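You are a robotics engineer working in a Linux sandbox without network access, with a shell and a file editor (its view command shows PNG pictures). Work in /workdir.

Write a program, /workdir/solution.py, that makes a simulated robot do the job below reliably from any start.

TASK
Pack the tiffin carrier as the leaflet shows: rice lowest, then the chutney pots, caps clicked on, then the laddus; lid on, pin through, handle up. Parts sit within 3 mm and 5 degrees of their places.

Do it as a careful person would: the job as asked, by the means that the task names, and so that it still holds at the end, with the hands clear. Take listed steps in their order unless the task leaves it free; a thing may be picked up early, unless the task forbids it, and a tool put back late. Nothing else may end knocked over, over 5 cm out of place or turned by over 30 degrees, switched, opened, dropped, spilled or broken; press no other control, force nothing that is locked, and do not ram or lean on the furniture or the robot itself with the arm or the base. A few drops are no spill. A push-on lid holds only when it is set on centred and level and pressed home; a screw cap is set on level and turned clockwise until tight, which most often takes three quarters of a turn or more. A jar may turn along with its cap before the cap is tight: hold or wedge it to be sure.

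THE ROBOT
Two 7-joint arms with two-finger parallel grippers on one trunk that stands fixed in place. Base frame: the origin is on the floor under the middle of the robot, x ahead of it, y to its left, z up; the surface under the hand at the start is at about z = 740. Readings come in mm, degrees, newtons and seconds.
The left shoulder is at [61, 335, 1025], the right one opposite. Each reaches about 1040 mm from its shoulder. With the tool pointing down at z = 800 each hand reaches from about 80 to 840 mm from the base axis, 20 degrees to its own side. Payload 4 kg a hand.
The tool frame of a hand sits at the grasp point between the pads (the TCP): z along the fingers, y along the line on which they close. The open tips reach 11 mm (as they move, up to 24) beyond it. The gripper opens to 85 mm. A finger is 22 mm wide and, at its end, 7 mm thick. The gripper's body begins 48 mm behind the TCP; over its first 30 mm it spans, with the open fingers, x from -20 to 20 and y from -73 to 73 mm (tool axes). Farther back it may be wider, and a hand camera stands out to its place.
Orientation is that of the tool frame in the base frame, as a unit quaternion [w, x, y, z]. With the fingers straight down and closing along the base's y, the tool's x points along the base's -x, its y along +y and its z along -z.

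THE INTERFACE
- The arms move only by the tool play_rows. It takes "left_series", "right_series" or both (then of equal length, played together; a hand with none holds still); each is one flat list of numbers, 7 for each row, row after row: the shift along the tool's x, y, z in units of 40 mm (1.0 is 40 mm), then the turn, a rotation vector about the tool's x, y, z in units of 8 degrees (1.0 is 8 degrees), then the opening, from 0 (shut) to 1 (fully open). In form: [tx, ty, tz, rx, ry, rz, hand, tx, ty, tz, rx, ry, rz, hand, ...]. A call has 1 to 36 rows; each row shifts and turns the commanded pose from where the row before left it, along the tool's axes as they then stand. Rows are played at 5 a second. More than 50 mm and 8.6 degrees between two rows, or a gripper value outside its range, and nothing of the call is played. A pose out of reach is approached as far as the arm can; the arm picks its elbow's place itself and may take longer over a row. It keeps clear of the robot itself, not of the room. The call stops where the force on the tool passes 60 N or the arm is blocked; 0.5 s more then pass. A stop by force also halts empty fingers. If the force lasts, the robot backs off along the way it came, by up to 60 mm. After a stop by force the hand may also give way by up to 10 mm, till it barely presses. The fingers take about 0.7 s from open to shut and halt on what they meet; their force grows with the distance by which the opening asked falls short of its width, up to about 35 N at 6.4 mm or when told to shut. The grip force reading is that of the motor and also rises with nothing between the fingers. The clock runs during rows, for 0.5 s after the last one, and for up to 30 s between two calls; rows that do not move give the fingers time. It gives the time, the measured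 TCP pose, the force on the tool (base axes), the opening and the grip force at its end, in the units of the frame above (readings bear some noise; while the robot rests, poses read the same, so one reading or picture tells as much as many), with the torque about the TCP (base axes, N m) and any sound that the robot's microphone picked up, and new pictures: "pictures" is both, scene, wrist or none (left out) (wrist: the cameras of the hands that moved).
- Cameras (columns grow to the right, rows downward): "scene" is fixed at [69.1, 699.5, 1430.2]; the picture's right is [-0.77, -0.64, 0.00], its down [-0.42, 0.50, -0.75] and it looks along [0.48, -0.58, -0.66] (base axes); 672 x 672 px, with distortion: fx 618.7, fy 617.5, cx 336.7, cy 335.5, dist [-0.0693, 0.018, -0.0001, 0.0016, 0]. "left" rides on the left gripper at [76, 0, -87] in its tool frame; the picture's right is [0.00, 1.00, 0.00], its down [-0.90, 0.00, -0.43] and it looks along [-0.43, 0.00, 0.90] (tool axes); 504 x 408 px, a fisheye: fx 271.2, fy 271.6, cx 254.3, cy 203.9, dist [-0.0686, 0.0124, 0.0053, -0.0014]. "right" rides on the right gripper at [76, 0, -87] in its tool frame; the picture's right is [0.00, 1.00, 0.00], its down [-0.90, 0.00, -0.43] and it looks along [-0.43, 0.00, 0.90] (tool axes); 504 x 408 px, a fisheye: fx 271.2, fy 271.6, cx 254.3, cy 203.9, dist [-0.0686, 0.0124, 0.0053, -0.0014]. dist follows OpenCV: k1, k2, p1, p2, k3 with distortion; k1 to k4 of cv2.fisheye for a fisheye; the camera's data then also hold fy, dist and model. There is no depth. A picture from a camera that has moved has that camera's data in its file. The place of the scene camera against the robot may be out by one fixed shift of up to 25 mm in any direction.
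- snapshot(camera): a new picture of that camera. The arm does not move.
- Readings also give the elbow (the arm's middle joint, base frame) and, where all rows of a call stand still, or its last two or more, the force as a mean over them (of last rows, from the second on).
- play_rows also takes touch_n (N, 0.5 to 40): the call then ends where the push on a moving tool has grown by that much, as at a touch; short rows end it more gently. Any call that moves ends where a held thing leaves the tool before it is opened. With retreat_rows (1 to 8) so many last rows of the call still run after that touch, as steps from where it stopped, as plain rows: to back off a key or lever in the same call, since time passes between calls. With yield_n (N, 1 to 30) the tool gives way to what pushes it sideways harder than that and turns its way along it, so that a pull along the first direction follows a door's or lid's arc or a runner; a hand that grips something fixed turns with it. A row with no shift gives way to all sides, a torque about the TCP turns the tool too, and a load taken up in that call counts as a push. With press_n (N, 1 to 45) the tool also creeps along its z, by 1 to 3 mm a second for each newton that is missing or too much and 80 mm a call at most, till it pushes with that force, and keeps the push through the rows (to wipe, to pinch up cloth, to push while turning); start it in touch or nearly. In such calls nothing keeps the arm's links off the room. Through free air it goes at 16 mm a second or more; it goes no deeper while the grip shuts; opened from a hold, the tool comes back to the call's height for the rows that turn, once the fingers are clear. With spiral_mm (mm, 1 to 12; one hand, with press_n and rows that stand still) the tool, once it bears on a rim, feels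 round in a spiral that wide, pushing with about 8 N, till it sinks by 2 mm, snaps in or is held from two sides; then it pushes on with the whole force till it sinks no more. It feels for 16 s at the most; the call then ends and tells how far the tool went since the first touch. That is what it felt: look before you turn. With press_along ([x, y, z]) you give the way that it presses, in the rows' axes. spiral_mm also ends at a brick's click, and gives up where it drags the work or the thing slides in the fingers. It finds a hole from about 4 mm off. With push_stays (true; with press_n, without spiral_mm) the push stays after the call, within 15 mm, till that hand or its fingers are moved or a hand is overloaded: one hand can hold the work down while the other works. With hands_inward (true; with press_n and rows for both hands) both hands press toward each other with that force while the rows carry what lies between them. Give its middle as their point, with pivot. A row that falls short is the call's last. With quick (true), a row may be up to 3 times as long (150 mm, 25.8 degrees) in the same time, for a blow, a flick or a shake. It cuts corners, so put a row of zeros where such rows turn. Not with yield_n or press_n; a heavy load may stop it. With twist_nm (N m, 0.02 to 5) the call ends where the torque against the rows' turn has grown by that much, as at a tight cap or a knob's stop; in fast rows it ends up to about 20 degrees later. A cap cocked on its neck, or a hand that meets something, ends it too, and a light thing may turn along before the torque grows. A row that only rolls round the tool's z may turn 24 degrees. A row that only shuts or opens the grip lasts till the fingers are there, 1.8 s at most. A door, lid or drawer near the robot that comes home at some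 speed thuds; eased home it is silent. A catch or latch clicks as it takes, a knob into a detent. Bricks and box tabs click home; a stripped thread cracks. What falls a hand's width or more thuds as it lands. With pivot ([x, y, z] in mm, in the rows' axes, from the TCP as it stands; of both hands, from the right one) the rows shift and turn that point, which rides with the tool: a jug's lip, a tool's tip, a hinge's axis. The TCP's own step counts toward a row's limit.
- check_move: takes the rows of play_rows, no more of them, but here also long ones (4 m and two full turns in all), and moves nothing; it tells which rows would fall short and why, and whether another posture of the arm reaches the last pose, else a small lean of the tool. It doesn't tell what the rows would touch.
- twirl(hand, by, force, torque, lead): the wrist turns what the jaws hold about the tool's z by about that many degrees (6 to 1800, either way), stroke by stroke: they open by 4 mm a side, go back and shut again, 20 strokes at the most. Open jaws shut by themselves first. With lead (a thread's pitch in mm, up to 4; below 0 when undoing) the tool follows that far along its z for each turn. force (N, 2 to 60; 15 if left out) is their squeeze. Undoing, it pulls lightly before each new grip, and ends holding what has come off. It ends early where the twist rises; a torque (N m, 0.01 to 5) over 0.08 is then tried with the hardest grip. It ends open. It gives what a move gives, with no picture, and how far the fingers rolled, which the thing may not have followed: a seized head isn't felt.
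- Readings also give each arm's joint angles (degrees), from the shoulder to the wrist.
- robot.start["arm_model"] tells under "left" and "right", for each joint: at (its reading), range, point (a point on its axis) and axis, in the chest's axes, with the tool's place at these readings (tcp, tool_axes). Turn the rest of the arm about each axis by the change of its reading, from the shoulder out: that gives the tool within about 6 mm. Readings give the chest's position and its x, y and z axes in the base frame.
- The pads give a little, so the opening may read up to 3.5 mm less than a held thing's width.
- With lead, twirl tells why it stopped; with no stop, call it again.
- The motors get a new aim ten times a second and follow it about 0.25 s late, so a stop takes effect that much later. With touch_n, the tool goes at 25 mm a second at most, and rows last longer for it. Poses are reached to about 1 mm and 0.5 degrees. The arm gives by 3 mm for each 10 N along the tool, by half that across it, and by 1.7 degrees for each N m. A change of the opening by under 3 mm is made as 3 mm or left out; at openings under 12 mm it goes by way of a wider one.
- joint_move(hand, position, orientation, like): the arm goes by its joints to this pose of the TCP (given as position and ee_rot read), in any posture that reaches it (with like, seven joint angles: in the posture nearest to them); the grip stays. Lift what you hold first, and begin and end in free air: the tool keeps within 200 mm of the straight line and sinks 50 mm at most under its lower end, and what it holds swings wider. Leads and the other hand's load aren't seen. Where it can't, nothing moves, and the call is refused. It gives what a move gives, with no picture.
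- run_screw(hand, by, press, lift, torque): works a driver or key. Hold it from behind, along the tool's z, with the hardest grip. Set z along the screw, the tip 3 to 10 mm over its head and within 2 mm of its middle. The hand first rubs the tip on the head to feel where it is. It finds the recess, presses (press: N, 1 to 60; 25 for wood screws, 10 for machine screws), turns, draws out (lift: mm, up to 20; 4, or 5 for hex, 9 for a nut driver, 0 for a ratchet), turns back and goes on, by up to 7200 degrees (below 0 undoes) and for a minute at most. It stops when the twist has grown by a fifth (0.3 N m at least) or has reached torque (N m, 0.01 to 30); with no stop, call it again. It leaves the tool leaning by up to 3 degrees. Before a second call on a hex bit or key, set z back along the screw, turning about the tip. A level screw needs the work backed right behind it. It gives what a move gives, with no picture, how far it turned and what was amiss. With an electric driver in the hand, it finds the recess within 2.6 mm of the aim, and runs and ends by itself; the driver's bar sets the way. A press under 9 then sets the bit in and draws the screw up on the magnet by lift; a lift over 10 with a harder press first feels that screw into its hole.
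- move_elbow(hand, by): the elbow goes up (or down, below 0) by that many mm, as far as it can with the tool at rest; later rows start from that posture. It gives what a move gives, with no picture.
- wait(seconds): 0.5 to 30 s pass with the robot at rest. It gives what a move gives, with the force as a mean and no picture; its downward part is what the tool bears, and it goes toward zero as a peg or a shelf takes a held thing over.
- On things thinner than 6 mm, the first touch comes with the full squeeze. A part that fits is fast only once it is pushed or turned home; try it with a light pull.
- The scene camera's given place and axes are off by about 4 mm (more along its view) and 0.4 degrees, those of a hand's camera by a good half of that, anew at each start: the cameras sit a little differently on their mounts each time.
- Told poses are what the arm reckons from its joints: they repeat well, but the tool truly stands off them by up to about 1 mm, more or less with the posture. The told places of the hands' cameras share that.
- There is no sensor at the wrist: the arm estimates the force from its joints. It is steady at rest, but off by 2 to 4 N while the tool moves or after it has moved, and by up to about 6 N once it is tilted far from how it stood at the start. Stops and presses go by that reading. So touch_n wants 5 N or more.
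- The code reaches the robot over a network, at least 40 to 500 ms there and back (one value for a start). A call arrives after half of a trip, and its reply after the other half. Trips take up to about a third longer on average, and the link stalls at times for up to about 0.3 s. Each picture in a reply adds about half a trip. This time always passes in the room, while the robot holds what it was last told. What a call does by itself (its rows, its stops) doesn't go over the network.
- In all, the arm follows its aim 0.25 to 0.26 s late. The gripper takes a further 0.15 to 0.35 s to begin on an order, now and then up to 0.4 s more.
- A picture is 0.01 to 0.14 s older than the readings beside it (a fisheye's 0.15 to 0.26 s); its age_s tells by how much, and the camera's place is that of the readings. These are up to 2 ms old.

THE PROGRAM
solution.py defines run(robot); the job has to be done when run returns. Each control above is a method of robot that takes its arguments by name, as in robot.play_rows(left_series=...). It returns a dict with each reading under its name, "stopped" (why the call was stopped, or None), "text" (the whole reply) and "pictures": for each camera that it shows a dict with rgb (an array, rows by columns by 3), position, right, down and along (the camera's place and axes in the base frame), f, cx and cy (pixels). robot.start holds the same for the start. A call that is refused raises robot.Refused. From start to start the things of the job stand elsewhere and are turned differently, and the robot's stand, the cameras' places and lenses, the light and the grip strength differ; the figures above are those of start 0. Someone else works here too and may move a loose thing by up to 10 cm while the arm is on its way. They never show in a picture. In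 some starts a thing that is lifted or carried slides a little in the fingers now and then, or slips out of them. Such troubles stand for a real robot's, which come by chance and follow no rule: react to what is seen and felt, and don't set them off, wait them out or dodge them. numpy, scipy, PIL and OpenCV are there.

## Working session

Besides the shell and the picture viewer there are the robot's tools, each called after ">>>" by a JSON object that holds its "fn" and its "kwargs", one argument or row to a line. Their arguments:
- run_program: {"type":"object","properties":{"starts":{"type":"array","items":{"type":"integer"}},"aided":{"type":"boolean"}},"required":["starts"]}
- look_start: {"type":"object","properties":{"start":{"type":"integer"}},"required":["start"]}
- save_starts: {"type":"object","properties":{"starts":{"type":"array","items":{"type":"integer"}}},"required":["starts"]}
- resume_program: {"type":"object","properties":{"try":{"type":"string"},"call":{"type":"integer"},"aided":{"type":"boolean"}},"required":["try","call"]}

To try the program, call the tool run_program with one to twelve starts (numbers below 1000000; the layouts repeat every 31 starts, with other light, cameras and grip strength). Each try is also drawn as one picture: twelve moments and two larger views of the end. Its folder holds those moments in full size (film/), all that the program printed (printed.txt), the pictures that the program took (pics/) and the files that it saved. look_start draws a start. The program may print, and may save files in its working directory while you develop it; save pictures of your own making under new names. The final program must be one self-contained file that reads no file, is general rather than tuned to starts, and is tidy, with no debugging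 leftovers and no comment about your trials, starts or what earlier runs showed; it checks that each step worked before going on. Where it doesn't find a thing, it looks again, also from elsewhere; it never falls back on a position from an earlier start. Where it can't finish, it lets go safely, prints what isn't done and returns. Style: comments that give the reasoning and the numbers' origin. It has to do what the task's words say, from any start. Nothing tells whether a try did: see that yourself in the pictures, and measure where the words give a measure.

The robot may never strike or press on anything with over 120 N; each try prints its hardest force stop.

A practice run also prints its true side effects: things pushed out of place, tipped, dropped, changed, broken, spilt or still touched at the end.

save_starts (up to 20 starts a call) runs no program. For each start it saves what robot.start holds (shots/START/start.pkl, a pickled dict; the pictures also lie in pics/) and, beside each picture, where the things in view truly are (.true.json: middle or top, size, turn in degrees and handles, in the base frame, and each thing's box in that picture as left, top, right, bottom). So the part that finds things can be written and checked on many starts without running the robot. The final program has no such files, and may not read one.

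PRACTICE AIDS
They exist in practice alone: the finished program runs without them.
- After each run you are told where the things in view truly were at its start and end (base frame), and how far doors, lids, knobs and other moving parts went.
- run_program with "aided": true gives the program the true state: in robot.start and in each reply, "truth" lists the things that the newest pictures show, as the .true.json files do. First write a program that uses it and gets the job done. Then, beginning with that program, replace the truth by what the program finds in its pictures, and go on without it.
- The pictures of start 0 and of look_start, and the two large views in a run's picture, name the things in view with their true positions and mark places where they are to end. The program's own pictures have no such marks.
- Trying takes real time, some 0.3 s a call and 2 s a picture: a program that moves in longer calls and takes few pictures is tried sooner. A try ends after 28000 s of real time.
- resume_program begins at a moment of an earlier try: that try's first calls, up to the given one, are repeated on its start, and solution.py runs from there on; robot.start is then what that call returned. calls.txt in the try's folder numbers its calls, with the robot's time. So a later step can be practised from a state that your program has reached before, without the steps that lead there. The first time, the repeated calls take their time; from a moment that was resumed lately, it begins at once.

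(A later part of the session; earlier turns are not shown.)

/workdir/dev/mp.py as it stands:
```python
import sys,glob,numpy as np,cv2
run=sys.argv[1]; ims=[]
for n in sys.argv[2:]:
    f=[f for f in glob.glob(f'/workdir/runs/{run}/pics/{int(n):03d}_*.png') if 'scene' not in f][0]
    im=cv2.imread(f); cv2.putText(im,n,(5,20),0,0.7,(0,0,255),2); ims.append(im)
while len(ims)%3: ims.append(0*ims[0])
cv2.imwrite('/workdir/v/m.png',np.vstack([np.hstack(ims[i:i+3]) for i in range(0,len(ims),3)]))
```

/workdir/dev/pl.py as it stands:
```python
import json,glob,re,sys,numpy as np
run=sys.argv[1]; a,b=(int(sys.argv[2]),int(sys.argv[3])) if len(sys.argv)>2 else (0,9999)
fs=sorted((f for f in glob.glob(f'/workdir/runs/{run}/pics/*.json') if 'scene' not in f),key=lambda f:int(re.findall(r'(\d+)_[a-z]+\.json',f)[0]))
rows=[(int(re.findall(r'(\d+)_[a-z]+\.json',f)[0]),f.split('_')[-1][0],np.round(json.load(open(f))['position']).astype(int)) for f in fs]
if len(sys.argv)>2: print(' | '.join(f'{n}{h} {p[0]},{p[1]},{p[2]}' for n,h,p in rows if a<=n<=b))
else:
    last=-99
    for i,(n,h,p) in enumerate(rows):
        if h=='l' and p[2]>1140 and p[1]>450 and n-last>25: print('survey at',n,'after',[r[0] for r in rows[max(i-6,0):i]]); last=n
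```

>>> {"fn": "run_program", "kwargs": {
  "starts": [1360,1392,1424,1452,1487,1498]
}}

```text
start 1360: the program ran to its end; ended at 1844 s after 779 calls; force stops 0; side effects: none; picture: runs/052_start1360/film.png
truly, at the start (base frame, mm): tiffin frame middle [548.0, -117.0, 843.0], turned -172.0 degrees; rice tier middle [454.0, 57.0, 767.0], turned -90.0 degrees; tiffin tier middle [735.0, 76.0, 767.0], turned -107.0 degrees; tiffin tier middle [679.0, 286.0, 767.0], turned -115.0 degrees; chutney pot middle [419.0, -270.0, 755.0], turned 159.0 degrees; chutney pot middle [597.0, -279.0, 755.0], turned 145.0 degrees; chutney pot middle [471.0, -426.0, 755.0], turned -82.0 degrees; laddu middle [416.0, -104.0, 759.0], turned 34.0 degrees; laddu middle [415.0, -191.0, 759.0], turned -68.0 degrees; laddu middle [395.0, -461.0, 759.0], turned 64.0 degrees; laddu middle [710.0, -496.0, 759.0], turned -168.0 degrees; tiffin lid middle [480.0, 283.0, 755.0], turned -97.0 degrees; locking pin middle [760.0, -141.0, 746.0], turned -84.0 degrees; blue pot cap middle [720.0, -210.0, 745.0], turned 111.0 degrees; blue pot cap middle [590.0, -581.0, 745.0], turned 158.0 degrees; blue pot cap middle [797.0, -376.0, 745.0], turned -97.0 degrees
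truly, at the end (base frame, mm): tiffin frame middle [572.0, -93.0, 843.0], turned -93.0 degrees; rice tier middle [572.0, -93.0, 770.0], turned -159.0 degrees; tiffin tier middle [571.0, -93.0, 870.0], turned -81.0 degrees; tiffin tier middle [571.0, -93.0, 820.0], turned 17.0 degrees; tiffin lid middle [571.0, -94.0, 908.0], turned 153.0 degrees; locking pin middle [566.0, -208.0, 901.0], turned -90.0 degrees
the tier is no longer where it was
the right arm was stopped in row 8 (right hand): the held thing left the tool
the left arm was stopped in row 6 (left hand): the held thing left the tool
the right arm was stopped in row 6 (right hand): the held thing left the tool

start 1392: the program ran to its end; ended at 1920 s after 816 calls; force stops 0; side effects: none; picture: runs/052_start1392/film.png
truly, at the start (base frame, mm): tiffin frame middle [549.0, -77.0, 843.0], turned 14.0 degrees; rice tier middle [441.0, 166.0, 767.0], turned 90.0 degrees; tiffin tier middle [641.0, 125.0, 767.0], turned -105.0 degrees; tiffin tier middle [629.0, 315.0, 767.0], turned -86.0 degrees; chutney pot middle [877.0, -174.0, 755.0], turned 79.0 degrees; chutney pot middle [474.0, -379.0, 755.0], turned -3.0 degrees; chutney pot middle [418.0, -171.0, 755.0], turned 101.0 degrees; laddu middle [772.0, -178.0, 759.0], turned -9.0 degrees; laddu middle [722.0, -25.0, 759.0], turned 138.0 degrees; laddu middle [455.0, -277.0, 759.0], turned -56.0 degrees; laddu middle [696.0, -471.0, 759.0], turned 45.0 degrees; tiffin lid middle [451.0, 351.0, 755.0], turned 79.0 degrees; locking pin middle [743.0, -381.0, 746.0], turned 176.0 degrees; blue pot cap middle [606.0, -212.0, 745.0], turned -180.0 degrees; blue pot cap middle [722.0, -97.0, 745.0], turned 174.0 degrees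; blue pot cap middle [533.0, -508.0, 745.0], turned 4.0 degrees
truly, at the end (base frame, mm): tiffin frame middle [543.0, -69.0, 843.0], turned -75.0 degrees; rice tier middle [544.0, -69.0, 770.0], turned -57.0 degrees; tiffin tier middle [544.0, -68.0, 820.0], turned -109.0 degrees; tiffin tier middle [544.0, -68.0, 870.0], turned 96.0 degrees; laddu middle [563.0, -34.0, 868.0], turned -9.0 degrees; laddu middle [524.0, -103.0, 868.0], turned 99.0 degrees; laddu middle [509.0, -49.0, 868.0], turned -178.0 degrees; laddu middle [579.0, -89.0, 868.0], turned -48.0 degrees; tiffin lid middle [543.0, -69.0, 908.0], turned -85.0 degrees; locking pin middle [543.0, -68.0, 927.0], turned -75.0 degrees
the right arm was stopped in row 7 (right hand): the held thing left the tool
the left arm was stopped in row 11 (left hand): the held thing left the tool

start 1424: the program ran to its end; ended at 1570 s after 599 calls; force stops 0; side effects: none; picture: runs/052_start1424/film.png
truly, at the start (base frame, mm): tiffin frame middle [646.0, 75.0, 843.0], turned -3.0 degrees; rice tier middle [460.0, 258.0, 767.0], turned -85.0 degrees; tiffin tier middle [642.0, 275.0, 767.0], turned -78.0 degrees; tiffin tier middle [646.0, 454.0, 767.0], turned -85.0 degrees; chutney pot middle [383.0, -6.0, 755.0], turned 175.0 degrees; chutney pot middle [628.0, -272.0, 755.0], turned -36.0 degrees; chutney pot middle [540.0, -171.0, 755.0], turned -51.0 degrees; laddu middle [515.0, -70.0, 759.0], turned 32.0 degrees; laddu middle [738.0, -62.0, 759.0], turned -150.0 degrees; laddu middle [529.0, 13.0, 759.0], turned -83.0 degrees; laddu middle [665.0, -350.0, 759.0], turned 2.0 degrees; tiffin lid middle [459.0, 509.0, 755.0], turned -109.0 degrees; locking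 pin middle [752.0, -198.0, 746.0], turned -129.0 degrees; blue pot cap middle [530.0, -270.0, 745.0], turned -130.0 degrees; blue pot cap middle [447.0, -158.0, 745.0], turned -88.0 degrees; blue pot cap middle [579.0, -405.0, 745.0], turned -54.0 degrees
truly, at the end (base frame, mm): tiffin frame middle [466.0, 98.0, 843.0], turned -61.0 degrees; rice tier middle [465.0, 98.0, 770.0], turned 90.0 degrees; tiffin tier middle [467.0, 97.0, 820.0], turned -60.0 degrees; tiffin tier middle [465.0, 98.0, 870.0], turned 72.0 degrees; tiffin lid middle [466.0, 98.0, 908.0], turned -116.0 degrees; locking pin middle [466.0, 98.0, 927.0], turned -62.0 degrees

start 1452: the program ran to its end; ended at 1578 s after 640 calls; force stops 0; side effects: none; picture: runs/052_start1452/film.png
truly, at the start (base frame, mm): tiffin frame middle [558.0, -83.0, 843.0], turned 127.0 degrees; rice tier middle [485.0, 143.0, 767.0], turned -87.0 degrees; tiffin tier middle [655.0, 136.0, 767.0], turned -87.0 degrees; tiffin tier middle [658.0, 345.0, 767.0], turned -67.0 degrees; chutney pot middle [711.0, -399.0, 755.0], turned 153.0 degrees; chutney pot middle [598.0, -577.0, 755.0], turned 111.0 degrees; chutney pot middle [406.0, -397.0, 755.0], turned -39.0 degrees; laddu middle [599.0, -251.0, 759.0], turned 43.0 degrees; laddu middle [756.0, -22.0, 759.0], turned 33.0 degrees; laddu middle [565.0, -388.0, 759.0], turned -89.0 degrees; laddu middle [452.0, -275.0, 759.0], turned 121.0 degrees; tiffin lid middle [467.0, 330.0, 755.0], turned -89.0 degrees; locking pin middle [850.0, -175.0, 746.0], turned 113.0 degrees; blue pot cap middle [403.0, -133.0, 745.0], turned -102.0 degrees; blue pot cap middle [525.0, -282.0, 745.0], turned 83.0 degrees; blue pot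 cap middle [510.0, -498.0, 745.0], turned 151.0 degrees
truly, at the end (base frame, mm): tiffin frame middle [558.0, -83.0, 843.0], turned -83.0 degrees; rice tier middle [558.0, -83.0, 770.0], turned -162.0 degrees; tiffin tier middle [559.0, -83.0, 820.0], turned -111.0 degrees; tiffin tier middle [558.0, -83.0, 870.0], turned 66.0 degrees; tiffin lid middle [558.0, -83.0, 908.0], turned -118.0 degrees; locking pin middle [559.0, -82.0, 927.0], turned -83.0 degrees
truly, parts that move: tiffin handle turns from -100 (shut) to 0 (open) degrees: -100 at the start, -100 to 1.3 on the way, 1.3 at the end
the red pot is no longer where it was

start 1487: the program ran to its end; ended at 2302 s after 792 calls; force stops 0; side effects: none; picture: runs/052_start1487/film.png
truly, at the start (base frame, mm): tiffin frame middle [568.0, 50.0, 843.0], turned -90.0 degrees; rice tier middle [474.0, 219.0, 767.0], turned -93.0 degrees; tiffin tier middle [710.0, 234.0, 767.0], turned -74.0 degrees; tiffin tier middle [675.0, 419.0, 767.0], turned -81.0 degrees; chutney pot middle [724.0, 101.0, 755.0], turned 77.0 degrees; chutney pot middle [458.0, -127.0, 755.0], turned 19.0 degrees; chutney pot middle [554.0, -161.0, 755.0], turned 129.0 degrees; laddu middle [435.0, -310.0, 759.0], turned 40.0 degrees; laddu middle [443.0, -388.0, 759.0], turned -52.0 degrees; laddu middle [672.0, -251.0, 759.0], turned 60.0 degrees; laddu middle [573.0, -355.0, 759.0], turned -87.0 degrees; tiffin lid middle [449.0, 407.0, 755.0], turned -141.0 degrees; locking pin middle [881.0, -195.0, 746.0], turned 96.0 degrees; blue pot cap middle [443.0, 62.0, 745.0], turned -142.0 degrees; blue pot cap middle [531.0, -262.0, 745.0], turned -144.0 degrees; blue pot cap middle [672.0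, -397.0, 745.0], turned 127.0 degrees
truly, at the end (base frame, mm): tiffin frame middle [601.0, 4.0, 843.0], turned -79.0 degrees; tiffin tier middle [601.0, 4.0, 870.0], turned 14.0 degrees; tiffin tier middle [601.0, 4.0, 820.0], turned 17.0 degrees; tiffin lid middle [600.0, 3.0, 908.0], turned -163.0 degrees; locking pin middle [601.0, 3.0, 927.0], turned -79.0 degrees
truly, parts that move: tiffin handle turns from -100 (shut) to 0 (open) degrees: -100 at the start, -100 to -0.5 on the way, -0.5 at the end
the left arm was stopped in row 9 (left hand): the held thing left the tool
the right arm was stopped in row 7 (right hand): the held thing left the tool

start 1498: the program ran to its end; ended at 1904 s after 674 calls; force stops 0; side effects: none; picture: runs/052_start1498/film.png
truly, at the start (base frame, mm): tiffin frame middle [489.0, -414.0, 843.0], turned -134.0 degrees; rice tier middle [560.0, -253.0, 767.0], turned -138.0 degrees; tiffin tier middle [717.0, -372.0, 767.0], turned -133.0 degrees; tiffin tier middle [849.0, -227.0, 767.0], turned -130.0 degrees; chutney pot middle [380.0, -650.0, 755.0], turned -13.0 degrees; chutney pot middle [292.0, -418.0, 755.0], turned -48.0 degrees; chutney pot middle [460.0, -597.0, 755.0], turned -34.0 degrees; laddu middle [630.0, -497.0, 759.0], turned 35.0 degrees; laddu middle [376.0, -358.0, 759.0], turned 167.0 degrees; laddu middle [279.0, -600.0, 759.0], turned -54.0 degrees; laddu middle [208.0, -534.0, 759.0], turned 101.0 degrees; tiffin lid middle [702.0, -129.0, 755.0], turned -131.0 degrees; locking pin middle [552.0, -804.0, 750.0], turned 129.0 degrees; blue pot cap middle [393.0, -521.0, 745.0], turned 132.0 degrees; blue pot cap middle [280.0, -789.0, 745.0], turned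 -145.0 degrees; blue pot cap middle [191.0, -663.0, 745.0], turned 16.0 degrees
truly, at the end (base frame, mm): tiffin frame middle [504.0, -433.0, 843.0], turned 115.0 degrees; rice tier middle [504.0, -432.0, 770.0], turned -107.0 degrees; tiffin tier middle [504.0, -434.0, 820.0], turned 149.0 degrees; tiffin tier middle [505.0, -433.0, 870.0], turned 109.0 degrees; tiffin lid middle [504.0, -432.0, 908.0], turned -70.0 degrees; locking pin middle [504.0, -432.0, 927.0], turned 116.0 degrees; tiffin handle middle [509.0, -430.0, 1025.0], turned to 3.8 degrees (shut -100.0, open 0.0); pin rest middle [497.0, -746.0, 752.0], turned -110.0 degrees
truly, parts that move: tiffin handle turns from -100 (shut) to 0 (open) degrees: -100 at the start, -100 to 3.9 on the way, 3.8 at the end
the right arm was stopped in row 10 (right hand): the held thing left the tool
```

```bash
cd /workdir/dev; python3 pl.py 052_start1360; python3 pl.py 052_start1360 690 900
```

```text
survey at 8 after [0, 0]
survey at 134 after [101, 105, 109, 119, 124, 128]
survey at 219 after [198, 202, 207, 209, 211, 217]
survey at 473 after [439, 454, 458, 462, 464, 466]
survey at 714 after [686, 697, 700, 704, 706, 708]
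697r 568,-116,1128 | 700r 702,-317,1140 | 704r 773,-308,917 | 706r 775,-307,857 | 708r 775,-307,857 | 714l 438,557,1149 | 716l 626,672,1146 | 718l 711,228,1150 | 721l 495,262,1148 | 723l 549,484,1127 | 726l 572,337,1127 | 730r 436,-557,1148 | 732r 624,-670,1148 | 734r 710,-228,1149 | 736r 494,-263,1149 | 738r 548,-482,1129 | 741r 570,-336,1128 | 745r 572,-115,1126 | 747r 569,-117,1129 | 749r 701,-320,1138 | 753r 772,-312,917 | 756r 775,-310,857 | 758r 775,-310,857 | 762r 583,-370,1137 | 767r 584,-371,891 | 773r 570,-115,1127 | 775r 608,-330,1088 | 779r 608,-331,867 | 781r 608,-331,806 | 783r 608,-331,806 | 786r 569,-117,1086 | 792r 552,-517,983 | 794r 551,-498,984 | 797r 569,-116,1086 | 801r 553,-506,982 | 803r 552,-488,982 | 806r 571,-105,1084 | 810r 548,-494,984 | 812r 550,-475,984 | 814r 549,-465,984 | 816r 556,-348,984 | 818r 558,-329,984 | 820r 559,-320,985 | 825r 570,-94,1128 | 827r 571,-94,1194 | 837r 570,-94,1194
```

View /workdir/runs/052_start1360/film.png

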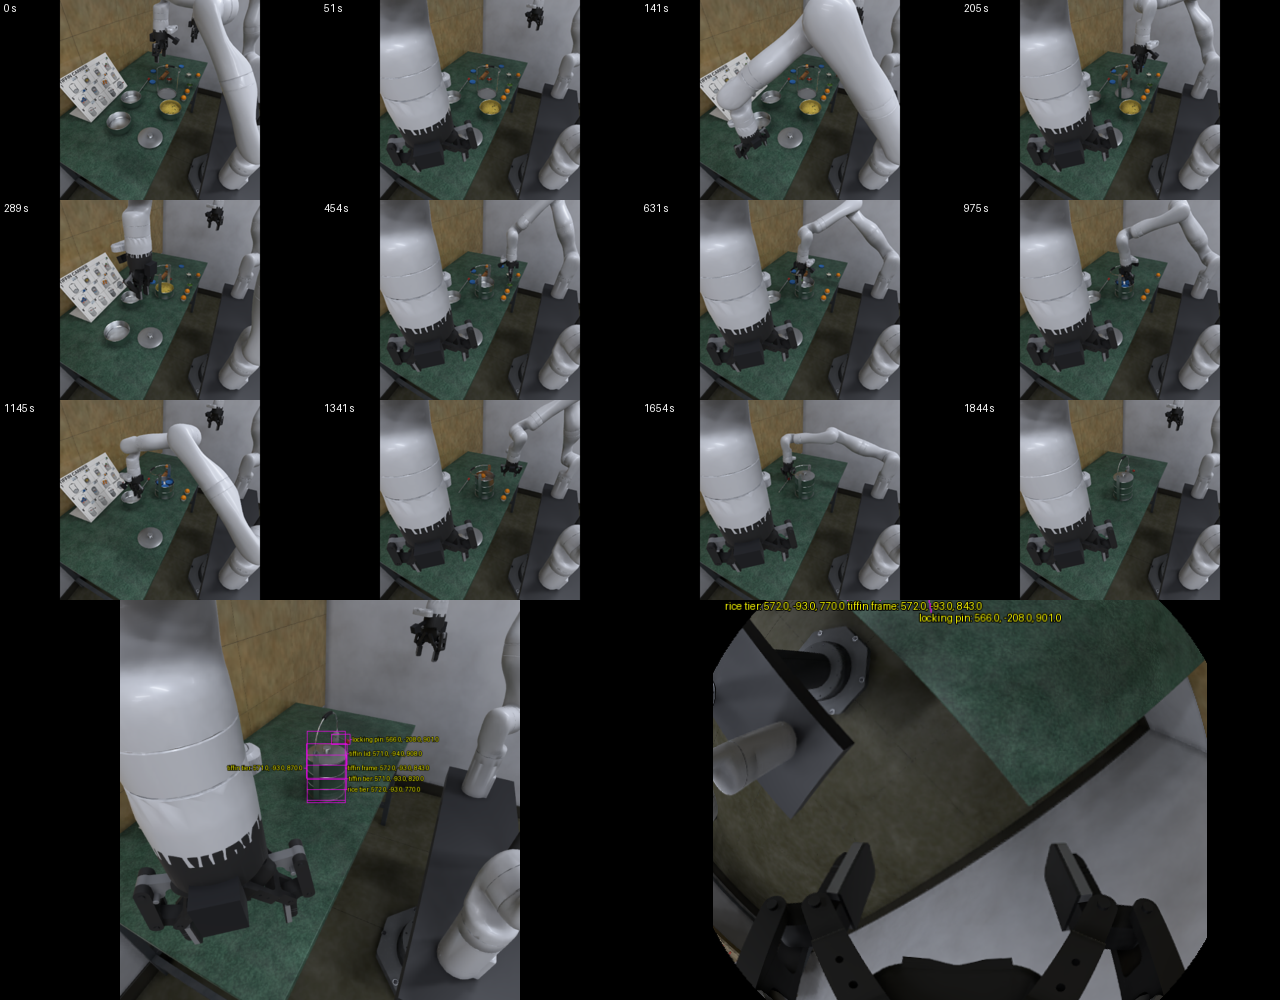

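```bash
cd /workdir/dev; python3 mp.py 052_start1360 792 794 803 812 814 820 825 827 837; grep -n "def tipping" -A22 s4.py; grep -n "def find_handle" -A10 s4.py
```

```text
304:    def tipping(self, view):
305-        """The degrees by which the full carrier is tipped away from a camera on its +x side, going by its seams."""
306-        seams = np.vstack([rod(polar(69, np.arange(-75, 76, 5), z), 1.5) for z in np.arange(4) * PITCH + 6.6])
307-        x, y, _ = self.pose.R.T
308-        about_far_edge = (*np.cross(np.radians(9) * y, 71 * x), *9 * y)
309-        pose, _ = fit_outline(seams, None, self.pose, [view], shifts(3, y) + [about_far_edge])
310-        return -turn_vector(pose.R @ self.pose.R.T) @ y
311-
312-    def posts(self):
313-        """The top tier is an open ring, so the fingers may go into it."""
314-        arch = handle_line(np.arange(1, 180, 2.5), self.raised)
315-        thick = np.where(np.abs(arch[:, :1]) < 28, 5.5, 2)
316-        rows = [np.hstack([arch + thick * Z, thick]),
317-                [(x * UPRIGHT_X, y, FRAME_TOP, 1.6) for x in (-1, 1) for y in np.linspace(-9.5, 9.5, 7)],
318-                [(*point, 1.2) for point in polar(68, np.arange(0, 360, 3), self.rim[0, 2] + 1)]]
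319-        if self.stacked == 4:
320-            rows.append([(0, 0, self.top, 14), (0, 0, self.top - 18, 62)])
321-        return placed(self.pose, np.vstack(rows))
322-
323-
324-class Pin(Thing):
325-    """The locking pin, which may lie flat or with one end up on something."""
326-
299:    def find_handle(self, view):
300-        angles = np.arange(FOLDED, RAISED + 10)
301-        strengths = [evidence(handle_outline(a), None, self.pose, [view], grain=1)[0][0] for a in angles]
302-        self.stack(self.stacked, angles[np.argmax(strengths)])
303-
304-    def tipping(self, view):
305-        """The degrees by which the full carrier is tipped away from a camera on its +x side, going by its seams."""
306-        seams = np.vstack([rod(polar(69, np.arange(-75, 76, 5), z), 1.5) for z in np.arange(4) * PITCH + 6.6])
307-        x, y, _ = self.pose.R.T
308-        about_far_edge = (*np.cross(np.radians(9) * y, 71 * x), *9 * y)
309-        pose, _ = fit_outline(seams, None, self.pose, [view], shifts(3, y) + [about_far_edge])
```

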